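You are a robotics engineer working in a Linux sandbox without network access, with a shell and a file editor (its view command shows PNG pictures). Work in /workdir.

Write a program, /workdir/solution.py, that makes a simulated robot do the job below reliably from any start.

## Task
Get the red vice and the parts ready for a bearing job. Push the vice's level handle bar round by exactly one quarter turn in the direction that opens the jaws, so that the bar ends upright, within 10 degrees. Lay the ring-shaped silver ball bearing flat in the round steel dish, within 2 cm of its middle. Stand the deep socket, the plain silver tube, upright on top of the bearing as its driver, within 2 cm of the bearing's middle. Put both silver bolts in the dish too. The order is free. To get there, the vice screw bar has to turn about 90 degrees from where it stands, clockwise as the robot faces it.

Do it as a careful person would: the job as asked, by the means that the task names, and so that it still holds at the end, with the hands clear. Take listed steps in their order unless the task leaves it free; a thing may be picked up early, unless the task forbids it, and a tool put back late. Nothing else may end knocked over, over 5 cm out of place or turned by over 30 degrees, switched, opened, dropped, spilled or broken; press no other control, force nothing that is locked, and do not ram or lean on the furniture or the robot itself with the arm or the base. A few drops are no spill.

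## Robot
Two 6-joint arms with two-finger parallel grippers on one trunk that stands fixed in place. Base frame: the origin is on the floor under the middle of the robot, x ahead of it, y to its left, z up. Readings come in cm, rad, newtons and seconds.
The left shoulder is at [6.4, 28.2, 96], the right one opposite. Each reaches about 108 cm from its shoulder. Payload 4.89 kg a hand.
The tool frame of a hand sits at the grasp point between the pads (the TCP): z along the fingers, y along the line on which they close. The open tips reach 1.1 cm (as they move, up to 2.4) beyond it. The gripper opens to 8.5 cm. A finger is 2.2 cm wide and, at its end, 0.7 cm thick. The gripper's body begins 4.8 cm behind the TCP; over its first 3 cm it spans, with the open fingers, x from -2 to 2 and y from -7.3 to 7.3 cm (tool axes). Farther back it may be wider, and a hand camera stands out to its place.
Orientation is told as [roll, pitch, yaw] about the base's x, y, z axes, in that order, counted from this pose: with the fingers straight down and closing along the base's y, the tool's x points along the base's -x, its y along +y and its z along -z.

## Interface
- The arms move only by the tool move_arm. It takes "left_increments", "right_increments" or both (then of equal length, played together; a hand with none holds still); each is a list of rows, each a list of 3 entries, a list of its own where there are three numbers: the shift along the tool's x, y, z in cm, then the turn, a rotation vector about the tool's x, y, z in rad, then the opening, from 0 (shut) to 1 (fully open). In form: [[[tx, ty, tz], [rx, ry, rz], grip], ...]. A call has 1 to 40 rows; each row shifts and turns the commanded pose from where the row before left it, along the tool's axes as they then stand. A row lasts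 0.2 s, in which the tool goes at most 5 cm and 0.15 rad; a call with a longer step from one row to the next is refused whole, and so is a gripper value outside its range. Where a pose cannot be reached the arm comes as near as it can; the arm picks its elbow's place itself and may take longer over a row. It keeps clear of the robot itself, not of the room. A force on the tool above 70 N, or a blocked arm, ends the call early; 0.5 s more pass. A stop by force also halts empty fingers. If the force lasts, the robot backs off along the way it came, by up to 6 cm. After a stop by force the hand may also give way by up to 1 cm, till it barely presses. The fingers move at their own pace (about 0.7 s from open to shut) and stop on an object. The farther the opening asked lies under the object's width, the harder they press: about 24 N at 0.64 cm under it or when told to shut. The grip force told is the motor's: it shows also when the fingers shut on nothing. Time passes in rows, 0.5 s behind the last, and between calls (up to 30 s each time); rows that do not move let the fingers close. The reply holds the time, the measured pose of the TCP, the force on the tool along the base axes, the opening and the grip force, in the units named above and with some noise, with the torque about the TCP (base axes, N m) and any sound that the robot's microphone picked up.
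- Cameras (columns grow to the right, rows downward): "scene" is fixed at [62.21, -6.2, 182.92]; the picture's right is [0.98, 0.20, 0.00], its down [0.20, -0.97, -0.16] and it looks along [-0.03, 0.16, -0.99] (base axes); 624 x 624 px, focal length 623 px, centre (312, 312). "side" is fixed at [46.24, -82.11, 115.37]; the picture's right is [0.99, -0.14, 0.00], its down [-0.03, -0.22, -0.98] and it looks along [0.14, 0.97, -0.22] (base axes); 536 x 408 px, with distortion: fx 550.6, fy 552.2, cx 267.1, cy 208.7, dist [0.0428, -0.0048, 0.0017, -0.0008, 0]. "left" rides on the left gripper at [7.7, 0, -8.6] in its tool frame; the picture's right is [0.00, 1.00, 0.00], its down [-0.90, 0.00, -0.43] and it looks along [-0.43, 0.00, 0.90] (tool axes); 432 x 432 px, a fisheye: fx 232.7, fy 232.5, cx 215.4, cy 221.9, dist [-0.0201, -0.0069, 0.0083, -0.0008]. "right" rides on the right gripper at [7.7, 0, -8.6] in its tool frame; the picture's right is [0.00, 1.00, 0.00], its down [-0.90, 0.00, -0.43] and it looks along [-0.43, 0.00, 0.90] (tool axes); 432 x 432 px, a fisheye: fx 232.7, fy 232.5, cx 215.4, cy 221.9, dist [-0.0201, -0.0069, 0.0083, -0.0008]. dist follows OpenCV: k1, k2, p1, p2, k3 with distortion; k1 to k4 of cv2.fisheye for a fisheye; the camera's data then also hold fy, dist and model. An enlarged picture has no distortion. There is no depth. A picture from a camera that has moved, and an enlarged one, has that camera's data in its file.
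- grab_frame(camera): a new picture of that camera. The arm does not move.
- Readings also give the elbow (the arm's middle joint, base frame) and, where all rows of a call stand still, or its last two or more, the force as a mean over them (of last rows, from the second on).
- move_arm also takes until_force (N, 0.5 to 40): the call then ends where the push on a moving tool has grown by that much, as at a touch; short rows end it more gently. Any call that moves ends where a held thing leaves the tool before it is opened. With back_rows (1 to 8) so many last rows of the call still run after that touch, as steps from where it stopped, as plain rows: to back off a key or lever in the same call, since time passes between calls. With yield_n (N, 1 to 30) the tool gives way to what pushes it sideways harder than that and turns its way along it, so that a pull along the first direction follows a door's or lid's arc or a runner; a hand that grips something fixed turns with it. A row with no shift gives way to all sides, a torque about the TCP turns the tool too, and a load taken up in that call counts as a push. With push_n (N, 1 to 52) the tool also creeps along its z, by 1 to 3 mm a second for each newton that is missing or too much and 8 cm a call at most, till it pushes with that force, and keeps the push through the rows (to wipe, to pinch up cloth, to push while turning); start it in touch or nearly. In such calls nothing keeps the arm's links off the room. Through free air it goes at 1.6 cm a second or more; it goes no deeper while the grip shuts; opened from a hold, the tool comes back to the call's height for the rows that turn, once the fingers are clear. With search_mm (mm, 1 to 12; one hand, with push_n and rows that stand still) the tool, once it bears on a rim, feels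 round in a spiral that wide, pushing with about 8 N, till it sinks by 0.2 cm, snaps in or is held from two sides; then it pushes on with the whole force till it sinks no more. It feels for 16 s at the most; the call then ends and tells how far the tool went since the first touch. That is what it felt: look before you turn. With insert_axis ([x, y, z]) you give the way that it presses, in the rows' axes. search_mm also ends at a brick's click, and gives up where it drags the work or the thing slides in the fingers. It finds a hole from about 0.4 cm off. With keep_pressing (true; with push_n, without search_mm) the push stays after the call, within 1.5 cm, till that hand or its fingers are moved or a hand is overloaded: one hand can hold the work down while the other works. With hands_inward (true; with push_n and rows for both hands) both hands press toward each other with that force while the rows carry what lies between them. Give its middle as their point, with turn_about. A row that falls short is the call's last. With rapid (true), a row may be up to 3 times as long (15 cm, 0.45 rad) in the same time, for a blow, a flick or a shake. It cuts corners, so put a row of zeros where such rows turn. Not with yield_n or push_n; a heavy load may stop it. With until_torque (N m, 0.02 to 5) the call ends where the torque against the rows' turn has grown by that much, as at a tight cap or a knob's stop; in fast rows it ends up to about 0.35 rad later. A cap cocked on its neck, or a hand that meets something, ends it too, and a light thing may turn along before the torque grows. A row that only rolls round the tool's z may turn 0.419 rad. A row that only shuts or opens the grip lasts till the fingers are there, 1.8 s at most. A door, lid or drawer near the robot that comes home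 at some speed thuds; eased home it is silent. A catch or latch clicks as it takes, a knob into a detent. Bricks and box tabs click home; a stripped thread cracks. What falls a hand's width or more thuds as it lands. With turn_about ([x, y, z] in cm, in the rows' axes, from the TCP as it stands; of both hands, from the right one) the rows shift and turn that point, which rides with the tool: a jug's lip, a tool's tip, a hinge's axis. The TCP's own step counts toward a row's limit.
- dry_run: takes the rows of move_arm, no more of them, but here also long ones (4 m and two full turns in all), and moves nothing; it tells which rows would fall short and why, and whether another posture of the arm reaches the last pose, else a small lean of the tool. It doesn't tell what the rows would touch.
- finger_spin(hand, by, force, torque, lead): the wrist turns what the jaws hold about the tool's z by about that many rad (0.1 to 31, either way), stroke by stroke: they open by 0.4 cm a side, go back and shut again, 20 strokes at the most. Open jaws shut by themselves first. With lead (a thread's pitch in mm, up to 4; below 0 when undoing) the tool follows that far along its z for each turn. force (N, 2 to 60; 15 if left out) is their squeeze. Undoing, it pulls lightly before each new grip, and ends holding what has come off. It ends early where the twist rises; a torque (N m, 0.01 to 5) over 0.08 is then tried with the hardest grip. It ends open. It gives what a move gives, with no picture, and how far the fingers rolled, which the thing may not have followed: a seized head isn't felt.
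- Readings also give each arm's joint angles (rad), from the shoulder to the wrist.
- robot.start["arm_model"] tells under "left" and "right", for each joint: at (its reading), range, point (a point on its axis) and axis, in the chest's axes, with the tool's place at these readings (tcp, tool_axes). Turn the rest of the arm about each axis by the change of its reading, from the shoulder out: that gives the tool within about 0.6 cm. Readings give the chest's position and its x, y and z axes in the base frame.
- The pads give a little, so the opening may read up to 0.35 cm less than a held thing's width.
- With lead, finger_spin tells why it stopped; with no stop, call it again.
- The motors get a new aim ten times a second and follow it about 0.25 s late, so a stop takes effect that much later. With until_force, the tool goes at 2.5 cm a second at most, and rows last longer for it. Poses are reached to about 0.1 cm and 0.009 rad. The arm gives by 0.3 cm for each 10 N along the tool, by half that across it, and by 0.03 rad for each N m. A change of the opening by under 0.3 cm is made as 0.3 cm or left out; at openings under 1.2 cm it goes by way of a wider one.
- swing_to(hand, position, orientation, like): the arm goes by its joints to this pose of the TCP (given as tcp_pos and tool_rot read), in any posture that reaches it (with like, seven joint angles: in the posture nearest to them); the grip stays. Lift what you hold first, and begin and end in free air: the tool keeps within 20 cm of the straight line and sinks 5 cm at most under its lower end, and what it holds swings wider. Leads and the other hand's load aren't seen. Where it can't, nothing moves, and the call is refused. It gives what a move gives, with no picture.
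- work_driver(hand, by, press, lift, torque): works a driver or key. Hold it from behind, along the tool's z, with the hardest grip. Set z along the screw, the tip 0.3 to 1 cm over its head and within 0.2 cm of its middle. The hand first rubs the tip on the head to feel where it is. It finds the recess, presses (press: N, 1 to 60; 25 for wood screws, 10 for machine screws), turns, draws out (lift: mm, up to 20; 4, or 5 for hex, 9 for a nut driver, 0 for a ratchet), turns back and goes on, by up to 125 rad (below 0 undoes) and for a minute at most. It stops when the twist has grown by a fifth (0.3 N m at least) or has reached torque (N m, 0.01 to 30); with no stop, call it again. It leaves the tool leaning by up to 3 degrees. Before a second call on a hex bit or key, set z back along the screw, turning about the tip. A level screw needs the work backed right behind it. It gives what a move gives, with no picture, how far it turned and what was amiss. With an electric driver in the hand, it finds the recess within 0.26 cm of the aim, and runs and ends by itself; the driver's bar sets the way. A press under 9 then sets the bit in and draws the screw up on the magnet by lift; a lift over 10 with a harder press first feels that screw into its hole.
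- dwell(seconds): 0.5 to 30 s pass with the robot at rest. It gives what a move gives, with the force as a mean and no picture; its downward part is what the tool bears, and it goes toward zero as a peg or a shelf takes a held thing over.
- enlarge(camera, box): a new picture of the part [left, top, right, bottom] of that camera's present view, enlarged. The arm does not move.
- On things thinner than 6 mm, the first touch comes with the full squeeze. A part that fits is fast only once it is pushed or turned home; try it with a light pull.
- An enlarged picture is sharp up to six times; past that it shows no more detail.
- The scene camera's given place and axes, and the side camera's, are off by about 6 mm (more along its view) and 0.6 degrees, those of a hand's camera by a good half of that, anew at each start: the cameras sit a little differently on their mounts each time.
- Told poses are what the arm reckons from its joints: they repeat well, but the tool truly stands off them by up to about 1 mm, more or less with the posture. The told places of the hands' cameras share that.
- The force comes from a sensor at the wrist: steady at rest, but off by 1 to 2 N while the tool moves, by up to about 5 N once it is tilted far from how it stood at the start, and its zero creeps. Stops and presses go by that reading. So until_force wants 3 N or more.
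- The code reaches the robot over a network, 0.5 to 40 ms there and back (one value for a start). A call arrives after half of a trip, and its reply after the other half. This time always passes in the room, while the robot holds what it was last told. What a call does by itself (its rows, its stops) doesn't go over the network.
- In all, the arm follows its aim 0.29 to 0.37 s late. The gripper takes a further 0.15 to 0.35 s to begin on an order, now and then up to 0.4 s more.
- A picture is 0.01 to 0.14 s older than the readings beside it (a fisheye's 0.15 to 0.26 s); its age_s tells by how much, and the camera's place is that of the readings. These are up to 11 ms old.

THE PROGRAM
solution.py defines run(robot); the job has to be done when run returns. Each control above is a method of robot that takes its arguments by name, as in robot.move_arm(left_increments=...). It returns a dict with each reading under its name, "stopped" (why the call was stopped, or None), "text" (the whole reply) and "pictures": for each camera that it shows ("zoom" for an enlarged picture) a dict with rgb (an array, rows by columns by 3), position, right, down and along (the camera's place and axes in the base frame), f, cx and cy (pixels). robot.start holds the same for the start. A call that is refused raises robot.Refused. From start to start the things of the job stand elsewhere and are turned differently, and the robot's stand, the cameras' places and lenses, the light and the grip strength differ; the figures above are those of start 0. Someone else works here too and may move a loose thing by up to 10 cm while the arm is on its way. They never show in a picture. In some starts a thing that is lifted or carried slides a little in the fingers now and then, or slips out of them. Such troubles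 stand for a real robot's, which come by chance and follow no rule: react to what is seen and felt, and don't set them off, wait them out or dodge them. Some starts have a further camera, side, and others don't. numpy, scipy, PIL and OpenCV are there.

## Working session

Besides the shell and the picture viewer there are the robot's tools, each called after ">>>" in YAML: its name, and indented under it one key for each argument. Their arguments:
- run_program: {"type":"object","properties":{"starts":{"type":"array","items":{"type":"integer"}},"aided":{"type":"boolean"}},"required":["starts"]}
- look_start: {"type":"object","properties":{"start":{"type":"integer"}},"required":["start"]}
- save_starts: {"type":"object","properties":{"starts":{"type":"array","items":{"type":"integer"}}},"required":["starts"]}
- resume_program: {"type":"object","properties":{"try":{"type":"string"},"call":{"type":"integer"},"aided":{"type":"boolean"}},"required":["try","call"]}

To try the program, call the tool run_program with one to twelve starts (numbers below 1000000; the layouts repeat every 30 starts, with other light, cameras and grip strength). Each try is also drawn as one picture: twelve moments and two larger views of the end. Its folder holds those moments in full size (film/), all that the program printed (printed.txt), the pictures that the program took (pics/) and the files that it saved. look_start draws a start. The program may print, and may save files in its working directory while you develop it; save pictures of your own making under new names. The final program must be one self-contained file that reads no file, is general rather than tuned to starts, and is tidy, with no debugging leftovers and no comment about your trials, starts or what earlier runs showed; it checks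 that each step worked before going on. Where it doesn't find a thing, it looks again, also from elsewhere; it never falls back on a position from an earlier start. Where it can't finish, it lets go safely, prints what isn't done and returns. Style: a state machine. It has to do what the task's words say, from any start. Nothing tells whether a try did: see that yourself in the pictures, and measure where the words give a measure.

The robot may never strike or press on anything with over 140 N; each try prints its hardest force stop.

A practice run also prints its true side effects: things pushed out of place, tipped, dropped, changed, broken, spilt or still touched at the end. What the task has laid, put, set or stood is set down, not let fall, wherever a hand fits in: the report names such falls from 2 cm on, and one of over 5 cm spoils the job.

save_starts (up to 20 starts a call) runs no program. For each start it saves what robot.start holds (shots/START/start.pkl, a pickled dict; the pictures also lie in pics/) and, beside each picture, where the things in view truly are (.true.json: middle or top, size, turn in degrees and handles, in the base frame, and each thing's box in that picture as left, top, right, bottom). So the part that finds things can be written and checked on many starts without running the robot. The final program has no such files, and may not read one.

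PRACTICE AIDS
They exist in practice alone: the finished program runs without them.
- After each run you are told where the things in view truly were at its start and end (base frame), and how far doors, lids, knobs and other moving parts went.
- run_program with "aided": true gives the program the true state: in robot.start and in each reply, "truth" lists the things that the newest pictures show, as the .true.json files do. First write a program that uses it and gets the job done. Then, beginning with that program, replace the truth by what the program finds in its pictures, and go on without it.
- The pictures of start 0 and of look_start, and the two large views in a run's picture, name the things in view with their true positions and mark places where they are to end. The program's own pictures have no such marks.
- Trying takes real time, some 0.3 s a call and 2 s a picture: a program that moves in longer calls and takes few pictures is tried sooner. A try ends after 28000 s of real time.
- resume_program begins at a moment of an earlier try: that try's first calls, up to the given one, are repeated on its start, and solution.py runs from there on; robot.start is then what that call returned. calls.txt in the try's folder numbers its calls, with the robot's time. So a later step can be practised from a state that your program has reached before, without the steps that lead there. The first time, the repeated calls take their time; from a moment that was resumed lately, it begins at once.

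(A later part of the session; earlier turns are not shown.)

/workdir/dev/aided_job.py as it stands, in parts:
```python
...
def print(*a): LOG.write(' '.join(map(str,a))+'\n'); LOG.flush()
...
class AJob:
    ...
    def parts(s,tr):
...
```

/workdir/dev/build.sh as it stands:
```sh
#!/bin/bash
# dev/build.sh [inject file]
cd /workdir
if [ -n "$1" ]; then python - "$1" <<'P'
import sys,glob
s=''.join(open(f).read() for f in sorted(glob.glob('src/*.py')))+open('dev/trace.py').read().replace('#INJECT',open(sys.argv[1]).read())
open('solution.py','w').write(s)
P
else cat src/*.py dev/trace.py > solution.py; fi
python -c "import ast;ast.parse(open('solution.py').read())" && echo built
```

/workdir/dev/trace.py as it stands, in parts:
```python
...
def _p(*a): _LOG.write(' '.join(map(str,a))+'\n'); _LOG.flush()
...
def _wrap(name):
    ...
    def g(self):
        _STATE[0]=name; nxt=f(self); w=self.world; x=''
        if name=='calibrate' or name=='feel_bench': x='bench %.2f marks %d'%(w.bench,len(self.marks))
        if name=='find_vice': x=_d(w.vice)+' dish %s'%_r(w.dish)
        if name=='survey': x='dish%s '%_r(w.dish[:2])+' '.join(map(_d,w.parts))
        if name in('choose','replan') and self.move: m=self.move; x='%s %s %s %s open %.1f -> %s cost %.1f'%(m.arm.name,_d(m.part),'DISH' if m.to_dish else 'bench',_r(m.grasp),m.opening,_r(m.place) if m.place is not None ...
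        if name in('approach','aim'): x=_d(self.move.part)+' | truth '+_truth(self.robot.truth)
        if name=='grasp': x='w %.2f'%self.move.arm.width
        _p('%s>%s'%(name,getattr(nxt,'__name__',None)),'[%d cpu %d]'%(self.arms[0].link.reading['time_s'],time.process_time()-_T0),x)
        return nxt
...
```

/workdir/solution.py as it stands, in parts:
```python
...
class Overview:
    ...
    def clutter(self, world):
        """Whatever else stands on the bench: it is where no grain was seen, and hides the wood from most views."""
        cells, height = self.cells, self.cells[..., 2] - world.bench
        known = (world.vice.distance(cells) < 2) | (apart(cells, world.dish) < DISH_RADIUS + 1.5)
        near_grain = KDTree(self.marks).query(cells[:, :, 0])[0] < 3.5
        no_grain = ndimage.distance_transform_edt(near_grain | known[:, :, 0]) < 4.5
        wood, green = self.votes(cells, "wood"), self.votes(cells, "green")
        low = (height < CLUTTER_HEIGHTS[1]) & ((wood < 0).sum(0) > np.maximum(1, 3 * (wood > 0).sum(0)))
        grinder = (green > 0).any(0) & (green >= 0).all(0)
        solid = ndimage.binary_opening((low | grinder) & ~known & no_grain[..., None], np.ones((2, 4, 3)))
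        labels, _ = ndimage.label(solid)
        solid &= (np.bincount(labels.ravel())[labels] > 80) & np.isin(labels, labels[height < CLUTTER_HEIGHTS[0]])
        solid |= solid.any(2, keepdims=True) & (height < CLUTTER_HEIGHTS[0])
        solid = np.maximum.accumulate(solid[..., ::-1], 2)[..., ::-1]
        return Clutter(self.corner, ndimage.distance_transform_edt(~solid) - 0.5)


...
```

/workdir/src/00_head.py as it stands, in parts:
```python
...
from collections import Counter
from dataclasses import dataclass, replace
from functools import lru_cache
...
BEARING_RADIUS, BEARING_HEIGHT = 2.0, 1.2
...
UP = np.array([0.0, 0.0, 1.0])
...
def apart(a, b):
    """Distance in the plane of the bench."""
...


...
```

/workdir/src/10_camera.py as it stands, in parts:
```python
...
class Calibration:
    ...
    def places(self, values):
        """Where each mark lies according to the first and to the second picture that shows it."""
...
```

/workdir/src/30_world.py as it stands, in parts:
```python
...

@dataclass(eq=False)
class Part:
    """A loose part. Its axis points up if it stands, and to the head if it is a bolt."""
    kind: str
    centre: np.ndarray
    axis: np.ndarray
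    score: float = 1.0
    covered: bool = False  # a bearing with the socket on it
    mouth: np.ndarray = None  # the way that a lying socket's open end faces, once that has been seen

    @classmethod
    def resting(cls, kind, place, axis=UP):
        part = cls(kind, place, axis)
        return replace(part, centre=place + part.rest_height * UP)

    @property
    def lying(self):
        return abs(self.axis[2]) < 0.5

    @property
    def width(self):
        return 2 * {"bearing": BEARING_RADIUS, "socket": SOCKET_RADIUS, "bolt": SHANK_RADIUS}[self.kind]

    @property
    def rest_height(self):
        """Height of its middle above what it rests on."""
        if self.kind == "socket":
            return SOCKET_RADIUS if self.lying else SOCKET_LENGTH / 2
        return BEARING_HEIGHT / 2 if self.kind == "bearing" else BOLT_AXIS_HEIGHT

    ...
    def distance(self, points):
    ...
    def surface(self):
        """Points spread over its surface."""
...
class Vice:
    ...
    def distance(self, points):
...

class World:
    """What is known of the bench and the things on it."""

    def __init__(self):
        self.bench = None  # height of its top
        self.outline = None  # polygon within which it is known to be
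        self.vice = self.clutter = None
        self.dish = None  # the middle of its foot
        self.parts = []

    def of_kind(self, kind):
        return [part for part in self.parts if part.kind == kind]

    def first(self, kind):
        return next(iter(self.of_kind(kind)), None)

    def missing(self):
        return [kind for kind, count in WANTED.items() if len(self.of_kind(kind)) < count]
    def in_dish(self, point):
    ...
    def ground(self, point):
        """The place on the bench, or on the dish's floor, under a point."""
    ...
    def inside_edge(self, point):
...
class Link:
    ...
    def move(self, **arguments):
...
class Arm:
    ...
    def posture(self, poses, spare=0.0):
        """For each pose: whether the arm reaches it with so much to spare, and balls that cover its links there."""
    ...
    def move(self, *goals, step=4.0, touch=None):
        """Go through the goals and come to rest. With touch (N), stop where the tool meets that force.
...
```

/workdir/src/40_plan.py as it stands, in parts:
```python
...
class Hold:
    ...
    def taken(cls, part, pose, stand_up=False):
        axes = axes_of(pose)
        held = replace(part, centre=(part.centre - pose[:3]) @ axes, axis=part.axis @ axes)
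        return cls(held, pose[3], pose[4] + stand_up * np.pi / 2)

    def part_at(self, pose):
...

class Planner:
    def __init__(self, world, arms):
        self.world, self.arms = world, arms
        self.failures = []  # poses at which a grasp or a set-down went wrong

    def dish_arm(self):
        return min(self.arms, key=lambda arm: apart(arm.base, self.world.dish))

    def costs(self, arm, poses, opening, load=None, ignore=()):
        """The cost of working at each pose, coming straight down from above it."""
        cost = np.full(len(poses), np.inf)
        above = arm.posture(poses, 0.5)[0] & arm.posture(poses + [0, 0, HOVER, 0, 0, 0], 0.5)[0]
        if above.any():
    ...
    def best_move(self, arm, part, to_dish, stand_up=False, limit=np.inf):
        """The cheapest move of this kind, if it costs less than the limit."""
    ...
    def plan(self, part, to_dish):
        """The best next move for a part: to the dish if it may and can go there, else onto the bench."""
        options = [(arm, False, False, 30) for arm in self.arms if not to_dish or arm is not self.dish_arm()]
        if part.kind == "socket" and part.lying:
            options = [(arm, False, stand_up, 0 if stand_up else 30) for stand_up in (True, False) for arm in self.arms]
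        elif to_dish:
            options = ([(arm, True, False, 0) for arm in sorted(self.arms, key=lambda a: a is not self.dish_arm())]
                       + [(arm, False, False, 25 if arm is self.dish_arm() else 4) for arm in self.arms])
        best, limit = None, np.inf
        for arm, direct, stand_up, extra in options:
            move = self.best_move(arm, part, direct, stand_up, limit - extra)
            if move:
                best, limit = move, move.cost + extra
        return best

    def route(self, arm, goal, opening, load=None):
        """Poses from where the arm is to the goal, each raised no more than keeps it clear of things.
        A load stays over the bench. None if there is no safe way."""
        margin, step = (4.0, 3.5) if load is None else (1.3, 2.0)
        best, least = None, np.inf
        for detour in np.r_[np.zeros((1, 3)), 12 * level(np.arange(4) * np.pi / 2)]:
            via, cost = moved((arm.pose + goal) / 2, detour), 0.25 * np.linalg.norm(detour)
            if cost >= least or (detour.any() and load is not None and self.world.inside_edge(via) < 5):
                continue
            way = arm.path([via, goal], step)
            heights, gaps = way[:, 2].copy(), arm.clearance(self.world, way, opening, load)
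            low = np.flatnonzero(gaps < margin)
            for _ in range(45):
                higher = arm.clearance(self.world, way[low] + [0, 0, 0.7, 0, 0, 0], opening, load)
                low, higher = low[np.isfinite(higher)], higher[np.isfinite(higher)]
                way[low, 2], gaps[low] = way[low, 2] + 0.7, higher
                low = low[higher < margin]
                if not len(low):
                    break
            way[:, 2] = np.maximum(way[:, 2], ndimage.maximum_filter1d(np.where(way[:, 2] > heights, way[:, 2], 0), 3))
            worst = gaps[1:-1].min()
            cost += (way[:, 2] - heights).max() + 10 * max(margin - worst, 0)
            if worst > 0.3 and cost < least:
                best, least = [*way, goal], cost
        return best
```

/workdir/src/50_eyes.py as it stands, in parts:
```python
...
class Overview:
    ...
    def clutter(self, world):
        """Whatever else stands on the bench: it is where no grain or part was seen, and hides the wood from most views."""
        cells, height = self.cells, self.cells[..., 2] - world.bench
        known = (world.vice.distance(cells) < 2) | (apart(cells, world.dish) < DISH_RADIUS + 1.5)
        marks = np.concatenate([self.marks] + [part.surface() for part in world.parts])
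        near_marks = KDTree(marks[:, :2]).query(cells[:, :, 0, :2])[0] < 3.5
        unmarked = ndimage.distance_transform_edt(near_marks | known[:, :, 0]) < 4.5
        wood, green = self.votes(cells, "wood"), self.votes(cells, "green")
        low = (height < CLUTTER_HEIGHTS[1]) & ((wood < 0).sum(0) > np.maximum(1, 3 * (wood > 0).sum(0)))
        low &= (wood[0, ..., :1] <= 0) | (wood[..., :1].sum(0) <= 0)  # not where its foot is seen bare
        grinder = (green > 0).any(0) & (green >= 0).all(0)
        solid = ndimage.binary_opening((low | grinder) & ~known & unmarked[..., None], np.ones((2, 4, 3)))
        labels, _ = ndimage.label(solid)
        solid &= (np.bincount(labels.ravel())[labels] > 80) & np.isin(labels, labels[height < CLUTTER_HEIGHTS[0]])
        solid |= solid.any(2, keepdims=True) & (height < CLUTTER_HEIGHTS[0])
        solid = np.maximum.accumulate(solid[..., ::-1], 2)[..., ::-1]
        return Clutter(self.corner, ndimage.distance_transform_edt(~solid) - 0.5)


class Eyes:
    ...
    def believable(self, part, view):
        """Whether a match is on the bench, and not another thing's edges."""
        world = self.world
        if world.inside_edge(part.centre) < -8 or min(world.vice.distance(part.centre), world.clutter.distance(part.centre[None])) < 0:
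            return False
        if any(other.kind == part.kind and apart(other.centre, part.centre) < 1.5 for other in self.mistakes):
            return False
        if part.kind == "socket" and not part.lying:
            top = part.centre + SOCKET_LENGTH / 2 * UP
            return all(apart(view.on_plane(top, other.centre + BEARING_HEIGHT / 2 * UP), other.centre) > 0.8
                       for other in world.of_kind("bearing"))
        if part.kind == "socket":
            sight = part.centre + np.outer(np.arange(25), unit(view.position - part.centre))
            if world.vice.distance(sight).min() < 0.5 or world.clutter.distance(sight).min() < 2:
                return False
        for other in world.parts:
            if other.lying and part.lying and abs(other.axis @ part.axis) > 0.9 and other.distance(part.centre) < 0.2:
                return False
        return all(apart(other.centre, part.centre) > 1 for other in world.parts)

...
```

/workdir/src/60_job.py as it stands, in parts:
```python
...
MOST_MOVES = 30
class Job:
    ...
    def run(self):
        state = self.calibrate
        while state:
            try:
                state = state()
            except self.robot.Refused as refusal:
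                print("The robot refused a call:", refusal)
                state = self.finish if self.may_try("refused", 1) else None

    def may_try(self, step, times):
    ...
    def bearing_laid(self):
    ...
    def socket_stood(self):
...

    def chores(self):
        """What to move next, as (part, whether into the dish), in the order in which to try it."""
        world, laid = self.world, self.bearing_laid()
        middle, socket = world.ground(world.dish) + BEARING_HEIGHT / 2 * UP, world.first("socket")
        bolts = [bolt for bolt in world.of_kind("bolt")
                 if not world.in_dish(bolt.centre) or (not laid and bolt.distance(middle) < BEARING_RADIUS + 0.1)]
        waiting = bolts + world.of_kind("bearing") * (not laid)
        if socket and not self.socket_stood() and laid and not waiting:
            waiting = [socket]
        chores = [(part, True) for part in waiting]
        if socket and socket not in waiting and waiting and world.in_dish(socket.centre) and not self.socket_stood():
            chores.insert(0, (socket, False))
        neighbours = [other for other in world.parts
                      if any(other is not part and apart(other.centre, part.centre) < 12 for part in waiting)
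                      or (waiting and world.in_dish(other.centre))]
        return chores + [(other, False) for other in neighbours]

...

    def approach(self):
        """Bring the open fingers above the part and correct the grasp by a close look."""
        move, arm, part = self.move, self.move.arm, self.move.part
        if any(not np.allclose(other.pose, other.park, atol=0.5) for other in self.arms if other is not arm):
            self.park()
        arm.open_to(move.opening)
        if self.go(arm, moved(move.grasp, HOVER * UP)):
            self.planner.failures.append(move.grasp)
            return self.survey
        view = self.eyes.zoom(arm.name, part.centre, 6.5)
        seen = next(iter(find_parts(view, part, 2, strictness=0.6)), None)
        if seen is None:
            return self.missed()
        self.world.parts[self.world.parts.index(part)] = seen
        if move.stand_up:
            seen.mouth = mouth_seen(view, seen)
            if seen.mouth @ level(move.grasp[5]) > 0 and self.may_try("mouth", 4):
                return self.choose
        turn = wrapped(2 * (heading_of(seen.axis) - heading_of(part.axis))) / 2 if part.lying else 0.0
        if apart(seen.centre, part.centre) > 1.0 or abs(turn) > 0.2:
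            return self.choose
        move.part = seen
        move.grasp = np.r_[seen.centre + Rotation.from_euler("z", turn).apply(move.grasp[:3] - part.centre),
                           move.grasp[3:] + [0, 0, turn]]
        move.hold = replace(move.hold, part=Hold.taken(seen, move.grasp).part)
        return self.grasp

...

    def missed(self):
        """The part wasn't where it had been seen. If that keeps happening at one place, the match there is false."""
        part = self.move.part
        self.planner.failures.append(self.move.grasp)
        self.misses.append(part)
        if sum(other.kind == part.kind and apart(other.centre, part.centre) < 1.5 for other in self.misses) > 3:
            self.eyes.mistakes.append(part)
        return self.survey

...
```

View /tmp/c.png

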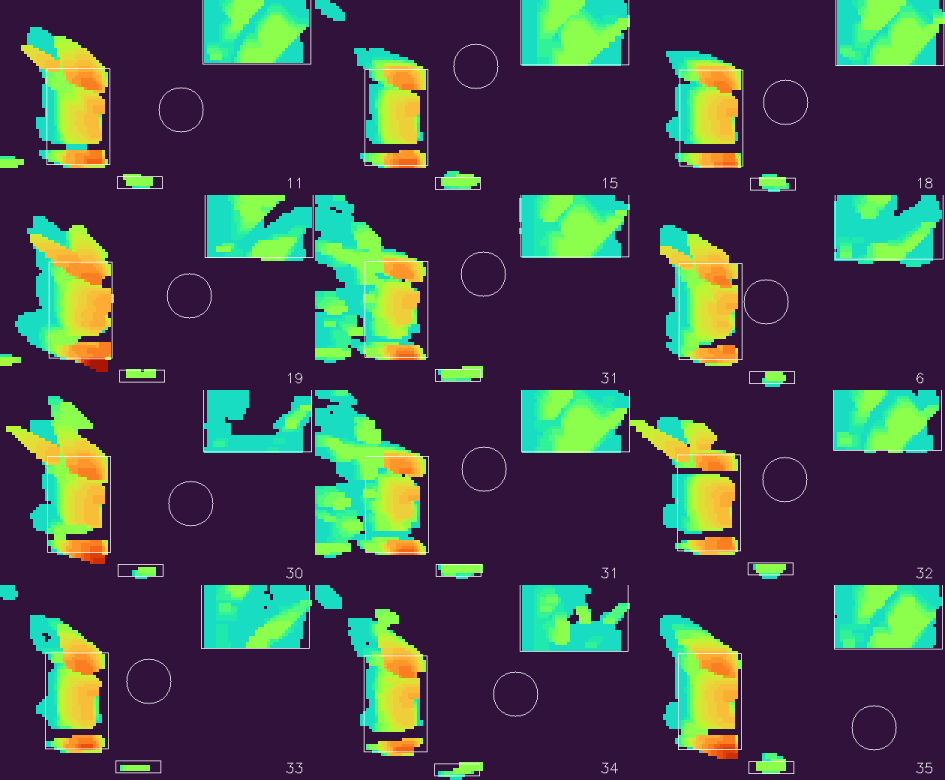

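```bash
cd /workdir; python - <<'P'
def sub(f,a,b):
    s=open(f).read(); assert s.count(a)==1,(f,a,s.count(a)); open(f,'w').write(s.replace(a,b))
f='src/50_eyes.py'
sub(f,'''it is where no grain or part was seen, and''','''it is where no grain was seen, and''')
sub(f,'''        marks = np.concatenate([self.marks] + [part.surface() for part in world.parts])
        near_marks = KDTree(marks[:, :2]).query(cells[:, :, 0, :2])[0] < 3.5
        unmarked = ndimage.distance_transform_edt(near_marks | known[:, :, 0]) < 4.5
''','''        near_grain = KDTree(self.marks).query(cells[:, :, 0])[0] < 3.5
        no_grain = ndimage.distance_transform_edt(near_grain | known[:, :, 0]) < 4.5
''')
sub(f,'unmarked[..., None]','no_grain[..., None]')
sub(f,'''        if world.inside_edge(part.centre) < -8 or min(world.vice.distance(part.centre), world.clutter.distance(part.centre[None])) < 0:
''','''        if world.inside_edge(part.centre) < -8 or world.vice.distance(part.centre) < 0:
''')
f='src/30_world.py'
sub(f,'''class World:
    """What is known of the bench and the things on it."""

    def __init__(self):
        self.bench = None  # height of its top
        self.outline = None  # polygon within which it is known to be
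        self.vice = self.clutter = None
        self.dish = None  # the middle of its foot
        self.parts = []
''','''@dataclass(eq=False)
class World:
    """What is known of the bench and the things on it."""
    bench: float = None  # height of its top
    outline: np.ndarray = None  # polygon within which it is known to be
    vice: Vice = None
    clutter: Clutter = None
    dish: np.ndarray = None  # the middle of its foot
    parts: list = field(default_factory=list)
''')
sub('src/00_head.py','import dataclass, replace','import dataclass, field, replace')
f='src/40_plan.py'
sub(f,'''class Planner:
    def __init__(self, world, arms):
        self.world, self.arms = world, arms
        self.failures = []  # poses at which a grasp or a set-down went wrong
''','''@dataclass(eq=False)
class Planner:
    world: World
    arms: list
    failures: list = field(default_factory=list)  # poses at which a grasp or a set-down went wrong

    def without(self, *parts):
        """A planner for the bench as it would be without these parts."""
        return replace(self, world=replace(self.world, parts=[part for part in self.world.parts if part not in parts]))
''')
sub(f,'axis=part.axis @ axes)','axis=part.axis @ axes, mouth=None)')
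sub(f,'''            if move:
                best, limit = move, move.cost + extra
        return best
''','''            if move and (direct or not to_dish or self.leads_on(move)):
                best, limit = move, move.cost + extra
        return best

    def leads_on(self, move):
        """Whether the part could go on from where this move leaves it: into the dish, or upright if it has fallen."""
        part, planner = move.hold.part_at(move.place), self.without(move.part)
        return any(planner.best_move(arm, part, not part.fallen, part.fallen) for arm in self.arms)
''')
sub(f,'''        if part.kind == "socket" and part.lying:
            options''','''        if part.fallen:
            options''')
sub(f,'''            way[:, 2] = np.maximum(way[:, 2], ndimage.maximum_filter1d(np.where(way[:, 2] > heights, way[:, 2], 0), 3))
''','''            eased = way.copy()
            eased[:, 2] = np.maximum(way[:, 2], ndimage.maximum_filter1d(way[:, 2] * (way[:, 2] > heights), 3))
            way = np.where(arm.posture(eased)[0][:, None], eased, way)
''')
sub('src/30_world.py','''    @property
    def width(self):
        return 2 * {''','''    @property
    def fallen(self):
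        return self.kind == "socket" and self.lying

    @property
    def width(self):
        return 2 * {''')
f='src/60_job.py'
s=open(f).read()
a=s.index('    def chores(self):'); b=s.index('    def approach(self):')
s=s[:a]+'''    def waiting(self):
        """The bolts and the bearing, as far as they aren't in their places. A bolt must leave the bearing room."""
        world, laid = self.world, self.bearing_laid()
        middle = world.ground(world.dish) + BEARING_HEIGHT / 2 * UP
        bolts = [bolt for bolt in world.of_kind("bolt")
                 if not world.in_dish(bolt.centre) or (not laid and bolt.distance(middle) < BEARING_RADIUS + 0.1)]
        return bolts + world.of_kind("bearing") * (not laid)

    def moves(self):
        """The moves that would get the job on, the most useful first; None for each that can't be made."""
        world, planner, waiting = self.world, self.planner, self.waiting()
        sockets = world.of_kind("socket") * (not self.socket_stood())
        last = sockets * self.bearing_laid()
        yield from (planner.plan(socket, False) for socket in sockets if waiting and world.in_dish(socket.centre))
        yield from (planner.plan(part, True) for part in waiting or last)
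        for part in waiting or last:
            others = [other for other in world.parts if other is not part and (waiting or other.kind != "bearing")]
            for in_the_way in [[other] for other in others] + [others]:
                if planner.without(*in_the_way).plan(part, True) and self.may_try("clear", 5):
                    yield from (planner.plan(other, False) for other in in_the_way)
        yield from (planner.plan(socket, True) for socket in last if waiting)

    def choose(self):
        self.move = next(filter(None, self.moves()), None)
        return self.approach if self.move and self.may_try("move", MOST_MOVES) else self.finish

'''+s[b:]
open(f,'w').write(s)
sub(f,'''        if seen is None:
            return self.missed()
''','''        if seen is None:  # trust the survey only if it has shown the part here again since a look failed
            return self.grasp if self.misses_at(part) else self.missed()
''')
sub(f,'''    def missed(self):
''','''    def misses_at(self, part):
        return sum(other.kind == part.kind and apart(other.centre, part.centre) < 1 for other in self.misses)

    def missed(self):
''')
sub(f,'''        if sum(other.kind == part.kind and apart(other.centre, part.centre) < 1.5 for other in self.misses) > 3:
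''','''        if self.misses_at(part) > 3:
''')
sub(f,'''            except self.robot.Refused as refusal:
                print("The robot refused a call:", refusal)
                state = self.finish if self.may_try("refused", 1) else None
''','''            except Exception as error:  # a refused call or anything unforeseen: still let go safely and report
                print(f"Stopped in state {state.__name__}: {error!r}")
                state = self.finish if self.may_try("error", 1) else None
''')
t=open('dev/trace.py').read()
t=t.replace("        _STATE[0]=name; nxt=f(self); w=self.world; x=''","        _STATE[0]=name\n        try: nxt=f(self)\n        except Exception: _p('    EXC',traceback.format_exc()); raise\n        w=self.world; x=''")
open('dev/trace.py','w').write(t)
P
dev/build.sh
```

```text
built
```

```bash
cd /workdir; python - <<'P'
def sub(f,a,b):
    s=open(f).read(); assert s.count(a)==1,(f,a,s.count(a)); open(f,'w').write(s.replace(a,b))
f='src/60_job.py'
sub(f,'''        sockets = world.of_kind("socket") * (not self.socket_stood())
        last = sockets * self.bearing_laid()
''','''        sockets = [] if self.socket_stood() else world.of_kind("socket")
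        last = sockets if self.bearing_laid() else []
''')
sub(f,'''        return bolts + world.of_kind("bearing") * (not laid)''','''        return bolts if laid else bolts + world.of_kind("bearing")''')
P
dev/build.sh
```

```text
built
```

>>> run_program:
  starts: [15,31,12,13,14,16,17,10]
  aided: true

```text
start 15: the program ran to its end; ended at 277 s after 137 calls; force stops 0; side effects: none; picture: runs/012_start15/film.png
truly, at the start (base frame, cm): vice screw bar middle [55.0, 7.0, 84.6], turned to 0.0 degrees (shut 0.0, open 200.0); ball bearing race middle [78.2, -14.5, 80.6], turned -104.0 degrees; steel parts dish middle [100.0, 18.7, 82.1], turned -92.0 degrees; deep socket middle [68.4, -5.3, 83.0], turned 121.0 degrees; bolt middle [86.2, -7.9, 80.9], turned -151.0 degrees; bolt middle [95.0, -5.9, 80.9], turned -42.0 degrees; bench grinder plug middle [64.8, 24.5, 88.5], turned 90.0 degrees; bench grinder wheels middle [83.0, 45.0, 92.5], turned to 0.0 degrees (shut 0.0, open 180.0); bench grinder cord middle [71.3, 28.9, 81.2]; vice jaw middle [62.5, 7.0, 87.0], slid to 0.0 (shut 0.0, open 8.0)
truly, at the end (base frame, cm): vice screw bar middle [54.8, 7.0, 84.6], turned to 91.2 degrees (shut 0.0, open 200.0); ball bearing race middle [78.2, -14.5, 80.6], turned -104.0 degrees; steel parts dish middle [100.0, 18.7, 82.1], turned -92.0 degrees; deep socket middle [68.4, -5.3, 83.0], turned 121.0 degrees; bolt middle [103.7, 16.9, 82.3], turned -111.0 degrees; bolt middle [94.8, -6.2, 80.9], turned -41.0 degrees; bench grinder plug middle [64.8, 24.5, 88.5], turned 90.0 degrees; bench grinder wheels middle [83.0, 45.0, 92.5], turned to 0.0 degrees (shut 0.0, open 180.0); bench grinder cord middle [71.3, 28.9, 81.2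]
truly, parts that move: vice screw bar turns from 0 (shut) to 200 (open) degrees: 0 at the start, 0 to 91.2 on the way, 91.2 at the end; bench grinder wheels turns from 0 (shut) to 180 (open) degrees: 0 at the start, 0 to 0 on the way, 0 at the end; vice jaw slides from 0 (shut) to 80 (open) mm: 0 at the start, 0 to 1.5 on the way, 1.5 at the end; shop scale tare button slides from 0 (shut) to 2 (open) mm: -0 at the start, -0 to -0 on the way, -0 at the end
Not done: both bolts in the dish; the bearing in the middle of the dish; the socket upright on the bearing.

start 31: the program ran to its end; ended at 391 s after 192 calls; force stops 0; side effects: none; picture: runs/012_start31/film.png
truly, at the start (base frame, cm): vice screw bar middle [55.0, 7.0, 84.6], turned to 0.0 degrees (shut 0.0, open 200.0); ball bearing race middle [93.2, -8.5, 80.6], turned -93.0 degrees; steel parts dish middle [94.7, 16.1, 82.1], turned -59.0 degrees; deep socket middle [73.4, -15.6, 83.0], turned 83.0 degrees; bolt middle [87.2, -15.3, 80.9], turned -3.0 degrees; bolt middle [68.0, -30.1, 80.9], turned -40.0 degrees; bench grinder plug middle [64.8, 24.5, 88.5], turned 90.0 degrees; vice jaw middle [62.5, 7.0, 87.0], slid to 0.0 (shut 0.0, open 8.0); bench grinder cord middle [71.3, 28.9, 81.2]; bench grinder wheels middle [83.0, 45.0, 92.5], turned to 0.0 degrees (shut 0.0, open 180.0)
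truly, at the end (base frame, cm): vice screw bar middle [54.8, 7.0, 84.6], turned to 90.9 degrees (shut 0.0, open 200.0); ball bearing race middle [94.7, 16.1, 82.0], turned -124.0 degrees; steel parts dish middle [94.7, 16.1, 82.1], turned -59.0 degrees; deep socket middle [94.6, 16.2, 85.6], turned 83.0 degrees; bolt middle [91.7, 17.8, 82.3], turned 73.0 degrees; bolt middle [98.2, 15.1, 82.3], turned 68.0 degrees; bench grinder plug middle [64.8, 24.5, 88.5], turned 90.0 degrees; bench grinder wheels middle [83.0, 45.0, 92.5], turned to 0.0 degrees (shut 0.0, open 180.0); bench grinder cord middle [71.3, 28.9, 81.2]
truly, parts that move: vice screw bar turns from 0 (shut) to 200 (open) degrees: 0 at the start, 0 to 90.9 on the way, 90.9 at the end; vice jaw slides from 0 (shut) to 80 (open) mm: 0 at the start, 0 to 1.5 on the way, 1.5 at the end; bench grinder wheels turns from 0 (shut) to 180 (open) degrees: 0 at the start, 0 to 0 on the way, 0 at the end; shop scale tare button slides from 0 (shut) to 2 (open) mm: -0 at the start, -0 to -0 on the way, -0 at the end
The job is done.

start 12: the program ran to its end; ended at 311 s after 148 calls; force stops 0; side effects: none; picture: runs/012_start12/film.png
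truly, at the start (base frame, cm): vice screw bar middle [55.0, 17.0, 84.6], turned to 0.0 degrees (shut 0.0, open 200.0); ball bearing race middle [82.7, -0.5, 80.6], turned 178.0 degrees; steel parts dish middle [87.9, 26.2, 82.1], turned 113.0 degrees; deep socket middle [71.7, -22.6, 83.0], turned -142.0 degrees; bolt middle [71.0, 3.9, 80.9], turned 179.0 degrees; bolt middle [74.1, -10.0, 80.9], turned 145.0 degrees; bench grinder plug middle [64.9, 34.5, 88.5], turned 90.0 degrees; vice jaw middle [62.5, 17.0, 87.0], slid to 0.0 (shut 0.0, open 8.0); bench grinder cord middle [71.3, 38.9, 81.2]
truly, at the end (base frame, cm): vice screw bar middle [54.8, 17.0, 84.6], turned to 90.2 degrees (shut 0.0, open 200.0); ball bearing race middle [88.0, 26.3, 82.0], turned -152.0 degrees; steel parts dish middle [87.9, 26.2, 82.1], turned 113.0 degrees; deep socket middle [87.9, 26.3, 85.6], turned -142.0 degrees; bolt middle [91.0, 25.7, 82.3], turned -102.0 degrees; bolt middle [84.2, 26.7, 82.3], turned 80.0 degrees; bench grinder plug middle [64.9, 34.5, 88.5], turned 90.0 degrees; vice jaw middle [62.3, 17.0, 87.0], slid to 0.15 (shut 0.0, open 8.0); bench grinder cord middle [71.3, 38.9, 81.2]; bench grinder wheels middle [83.0, 55.0, 92.5], turned to 0.0 degrees (shut 0.0, open 180.0)
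truly, parts that move: vice screw bar turns from 0 (shut) to 200 (open) degrees: 0 at the start, 0 to 90.2 on the way, 90.2 at the end; vice jaw slides from 0 (shut) to 80 (open) mm: 0 at the start, 0 to 1.5 on the way, 1.5 at the end; bench grinder wheels turns from 0 (shut) to 180 (open) degrees: 0 at the start, 0 to 0 on the way, 0 at the end; shop scale tare button slides from 0 (shut) to 2 (open) mm: -0 at the start, -0 to -0 on the way, -0 at the end
The job is done.

start 13: the program ran to its end; ended at 381 s after 187 calls; force stops 0; side effects: none; picture: runs/012_start13/film.png
truly, at the start (base frame, cm): vice screw bar middle [55.0, 12.0, 84.6], turned to 0.0 degrees (shut 0.0, open 200.0); ball bearing race middle [80.6, 7.2, 80.6], turned -88.0 degrees; steel parts dish middle [93.7, 24.6, 82.1], turned -6.0 degrees; deep socket middle [78.0, -14.6, 83.0], turned 72.0 degrees; bolt middle [91.9, -22.4, 80.9], turned 92.0 degrees; bolt middle [75.0, -27.0, 80.9], turned -68.0 degrees; bench grinder plug middle [64.9, 29.5, 88.5], turned 90.0 degrees; vice jaw middle [62.5, 12.0, 87.0], slid to 0.0 (shut 0.0, open 8.0); bench grinder cord middle [71.3, 33.9, 81.2]; bench grinder wheels middle [83.0, 50.0, 92.5], turned to 0.0 degrees (shut 0.0, open 180.0)
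truly, at the end (base frame, cm): vice screw bar middle [54.8, 12.0, 84.6], turned to 91.0 degrees (shut 0.0, open 200.0); ball bearing race middle [93.8, 24.5, 82.0], turned -58.0 degrees; steel parts dish middle [93.7, 24.6, 82.1], turned -6.0 degrees; deep socket middle [93.8, 24.5, 85.6], turned 66.0 degrees; bolt middle [90.6, 25.1, 82.3], turned 78.0 degrees; bolt middle [97.5, 24.1, 82.3], turned 73.0 degrees; bench grinder plug middle [64.9, 29.5, 88.5], turned 90.0 degrees; bench grinder cord middle [71.3, 33.9, 81.2]; bench grinder wheels middle [83.0, 50.0, 92.5], turned to 0.0 degrees (shut 0.0, open 180.0); vice jaw middle [62.3, 12.0, 87.0], slid to 0.15 (shut 0.0, open 8.0)
truly, parts that move: vice screw bar turns from 0 (shut) to 200 (open) degrees: 0 at the start, 0 to 91 on the way, 91 at the end; vice jaw slides from 0 (shut) to 80 (open) mm: 0 at the start, 0 to 1.5 on the way, 1.5 at the end; bench grinder wheels turns from 0 (shut) to 180 (open) degrees: 0 at the start, 0 to 0 on the way, 0 at the end; shop scale tare button slides from 0 (shut) to 2 (open) mm: -0 at the start, -0 to -0 on the way, -0 at the end
The job is done.

start 14: the program ran to its end; ended at 310 s after 148 calls; force stops 0; side effects: none; picture: runs/012_start14/film.png
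truly, at the start (base frame, cm): vice screw bar middle [55.0, 7.0, 84.6], turned to 0.0 degrees (shut 0.0, open 200.0); ball bearing race middle [63.8, -13.4, 80.6], turned 58.0 degrees; steel parts dish middle [86.2, 14.1, 82.1], turned -22.0 degrees; deep socket middle [79.8, -8.9, 83.0], turned -86.0 degrees; bolt middle [71.4, -10.3, 80.9], turned -100.0 degrees; bolt middle [75.9, -2.4, 80.9], turned 76.0 degrees; bench grinder plug middle [64.8, 24.5, 88.5], turned 90.0 degrees; vice jaw middle [62.5, 7.0, 87.0], slid to 0.0 (shut 0.0, open 8.0); bench grinder cord middle [71.3, 28.9, 81.2]; bench grinder wheels middle [83.0, 45.0, 92.5], turned to 0.0 degrees (shut 0.0, open 180.0)
truly, at the end (base frame, cm): vice screw bar middle [54.8, 7.0, 84.6], turned to 91.0 degrees (shut 0.0, open 200.0); ball bearing race middle [86.4, 13.8, 82.0], turned 88.0 degrees; steel parts dish middle [86.2, 14.1, 82.1], turned -22.0 degrees; deep socket middle [86.3, 13.6, 85.6], turned -88.0 degrees; bolt middle [89.8, 12.9, 82.3], turned -111.0 degrees; bolt middle [82.6, 15.2, 82.3], turned 71.0 degrees; bench grinder plug middle [64.8, 24.5, 88.5], turned 90.0 degrees; bench grinder wheels middle [83.0, 45.0, 92.5], turned to 0.0 degrees (shut 0.0, open 180.0); bench grinder cord middle [71.3, 28.9, 81.2]
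truly, parts that move: vice screw bar turns from 0 (shut) to 200 (open) degrees: 0 at the start, 0 to 91 on the way, 91 at the end; vice jaw slides from 0 (shut) to 80 (open) mm: 0 at the start, 0 to 1.5 on the way, 1.5 at the end; bench grinder wheels turns from 0 (shut) to 180 (open) degrees: 0 at the start, 0 to 0 on the way, 0 at the end; shop scale tare button slides from 0 (shut) to 2 (open) mm: -0 at the start, -0 to -0 on the way, -0 at the end
The job is done.

start 16: the program ran to its end; ended at 316 s after 149 calls; force stops 0; side effects: none; picture: runs/012_start16/film.png
truly, at the start (base frame, cm): vice screw bar middle [55.0, 12.0, 84.6], turned to 0.0 degrees (shut 0.0, open 200.0); ball bearing race middle [77.7, -12.6, 80.6], turned 159.0 degrees; steel parts dish middle [95.8, 25.2, 82.1], turned -114.0 degrees; deep socket middle [83.0, -0.9, 83.0], turned -26.0 degrees; bolt middle [88.8, 8.1, 80.9], turned 170.0 degrees; bolt middle [86.8, -19.4, 80.9], turned 147.0 degrees; bench grinder plug middle [64.9, 29.5, 88.5], turned 90.0 degrees; vice jaw middle [62.5, 12.0, 87.0], slid to 0.0 (shut 0.0, open 8.0); bench grinder cord middle [71.3, 33.9, 81.2]; bench grinder wheels middle [83.0, 50.0, 92.5], turned to 0.0 degrees (shut 0.0, open 180.0)
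truly, at the end (base frame, cm): vice screw bar middle [54.8, 12.0, 84.6], turned to 90.6 degrees (shut 0.0, open 200.0); ball bearing race middle [95.9, 25.3, 82.0], turned -171.0 degrees; steel parts dish middle [95.8, 25.2, 82.1], turned -114.0 degrees; deep socket middle [95.9, 25.3, 85.6], turned -26.0 degrees; bolt middle [92.5, 26.1, 82.3], turned -101.0 degrees; bolt middle [99.0, 24.7, 82.3], turned -106.0 degrees; bench grinder plug middle [64.9, 29.5, 88.5], turned 90.0 degrees; bench grinder cord middle [71.3, 33.9, 81.2]; bench grinder wheels middle [83.0, 50.0, 92.5], turned to 0.0 degrees (shut 0.0, open 180.0); vice jaw middle [62.3, 12.0, 87.0], slid to 0.15 (shut 0.0, open 8.0)
truly, parts that move: vice screw bar turns from 0 (shut) to 200 (open) degrees: 0 at the start, 0 to 90.6 on the way, 90.6 at the end; vice jaw slides from 0 (shut) to 80 (open) mm: 0 at the start, 0 to 1.5 on the way, 1.5 at the end; bench grinder wheels turns from 0 (shut) to 180 (open) degrees: 0 at the start, 0 to 0 on the way, 0 at the end; shop scale tare button slides from 0 (shut) to 2 (open) mm: -0 at the start, -0 to -0 on the way, -0 at the end
The job is done.

start 17: the program ran to its end; ended at 1262 s after 612 calls; force stops 0; side effects: none; picture: runs/012_start17/film.png
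truly, at the start (base frame, cm): vice screw bar middle [55.0, 12.0, 84.6], turned to 0.0 degrees (shut 0.0, open 200.0); ball bearing race middle [68.3, -20.6, 80.6], turned -21.0 degrees; steel parts dish middle [89.5, 29.4, 82.1], turned 26.0 degrees; deep socket middle [77.3, -5.5, 83.0], turned 117.0 degrees; bolt middle [83.2, -24.7, 80.9], turned 78.0 degrees; bolt middle [82.2, 4.4, 80.9], turned 12.0 degrees; vice jaw middle [62.5, 12.0, 87.0], slid to 0.0 (shut 0.0, open 8.0); bench grinder plug middle [64.9, 29.5, 88.5], turned 90.0 degrees; bench grinder cord middle [71.3, 33.9, 81.2]
truly, at the end (base frame, cm): vice screw bar middle [54.8, 12.0, 84.6], turned to 89.8 degrees (shut 0.0, open 200.0); ball bearing race middle [69.5, -15.3, 80.6], turned -9.0 degrees; steel parts dish middle [89.5, 29.4, 82.1], turned 26.0 degrees; deep socket middle [77.3, -5.5, 83.0], turned 117.0 degrees; bolt middle [85.5, 30.1, 82.3], turned -92.0 degrees; bolt middle [93.4, 28.6, 82.3], turned 77.0 degrees; bench grinder plug middle [64.9, 29.5, 88.5], turned 90.0 degrees; bench grinder cord middle [71.3, 33.9, 81.2]; bench grinder wheels middle [83.0, 50.0, 92.5], turned to 0.0 degrees (shut 0.0, open 180.0); vice jaw middle [62.3, 12.0, 87.0], slid to 0.15 (shut 0.0, open 8.0)
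truly, parts that move: vice screw bar turns from 0 (shut) to 200 (open) degrees: 0 at the start, 0 to 89.8 on the way, 89.8 at the end; vice jaw slides from 0 (shut) to 80 (open) mm: 0 at the start, 0 to 1.5 on the way, 1.5 at the end; bench grinder wheels turns from 0 (shut) to 180 (open) degrees: 0 at the start, 0 to 0 on the way, 0 at the end; shop scale tare button slides from 0 (shut) to 2 (open) mm: -0 at the start, -0 to -0 on the way, -0 at the end
Not done: the bearing in the middle of the dish; the socket upright on the bearing.

start 10: the program ran to its end; ended at 618 s after 306 calls; force stops 0; side effects: parts dish was pushed out of place; picture: runs/012_start10/film.png
truly, at the start (base frame, cm): vice screw bar middle [55.0, 12.0, 84.6], turned to 0.0 degrees (shut 0.0, open 200.0); ball bearing race middle [90.8, -3.8, 80.6], turned -23.0 degrees; steel parts dish middle [86.9, 15.6, 82.1], turned 161.0 degrees; deep socket middle [76.9, -3.1, 83.0], turned -118.0 degrees; bolt middle [87.3, -19.6, 80.9], turned -9.0 degrees; bolt middle [70.5, -13.0, 80.9], turned 68.0 degrees; vice jaw middle [62.5, 12.0, 87.0], slid to 0.0 (shut 0.0, open 8.0); bench grinder plug middle [64.9, 29.5, 88.5], turned 90.0 degrees; bench grinder cord middle [71.3, 33.9, 81.2]
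truly, at the end (base frame, cm): vice screw bar middle [54.8, 12.0, 84.6], turned to 90.9 degrees (shut 0.0, open 200.0); ball bearing race middle [94.0, 30.0, 82.0], turned -7.0 degrees; steel parts dish middle [94.0, 30.2, 82.1], turned 162.0 degrees; deep socket middle [84.1, 13.2, 83.0], turned 23.0 degrees; bolt middle [97.7, 29.0, 82.3], turned 65.0 degrees; bolt middle [90.0, 31.1, 82.0], turned 77.0 degrees; bench grinder plug middle [64.9, 29.5, 88.5], turned 90.0 degrees; bench grinder cord middle [71.3, 33.9, 81.2]; bench grinder wheels middle [83.0, 50.0, 92.5], turned to 0.0 degrees (shut 0.0, open 180.0); vice jaw middle [62.3, 12.0, 87.0], slid to 0.15 (shut 0.0, open 8.0)
truly, parts that move: vice screw bar turns from 0 (shut) to 200 (open) degrees: 0 at the start, 0 to 90.9 on the way, 90.9 at the end; vice jaw slides from 0 (shut) to 80 (open) mm: 0 at the start, 0 to 1.5 on the way, 1.5 at the end; bench grinder wheels turns from 0 (shut) to 180 (open) degrees: 0 at the start, 0 to 0 on the way, 0 at the end; shop scale tare button slides from 0 (shut) to 2 (open) mm: -0 at the start, -0 to -0 on the way, -0 at the end
Not done: the socket upright on the bearing.
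```

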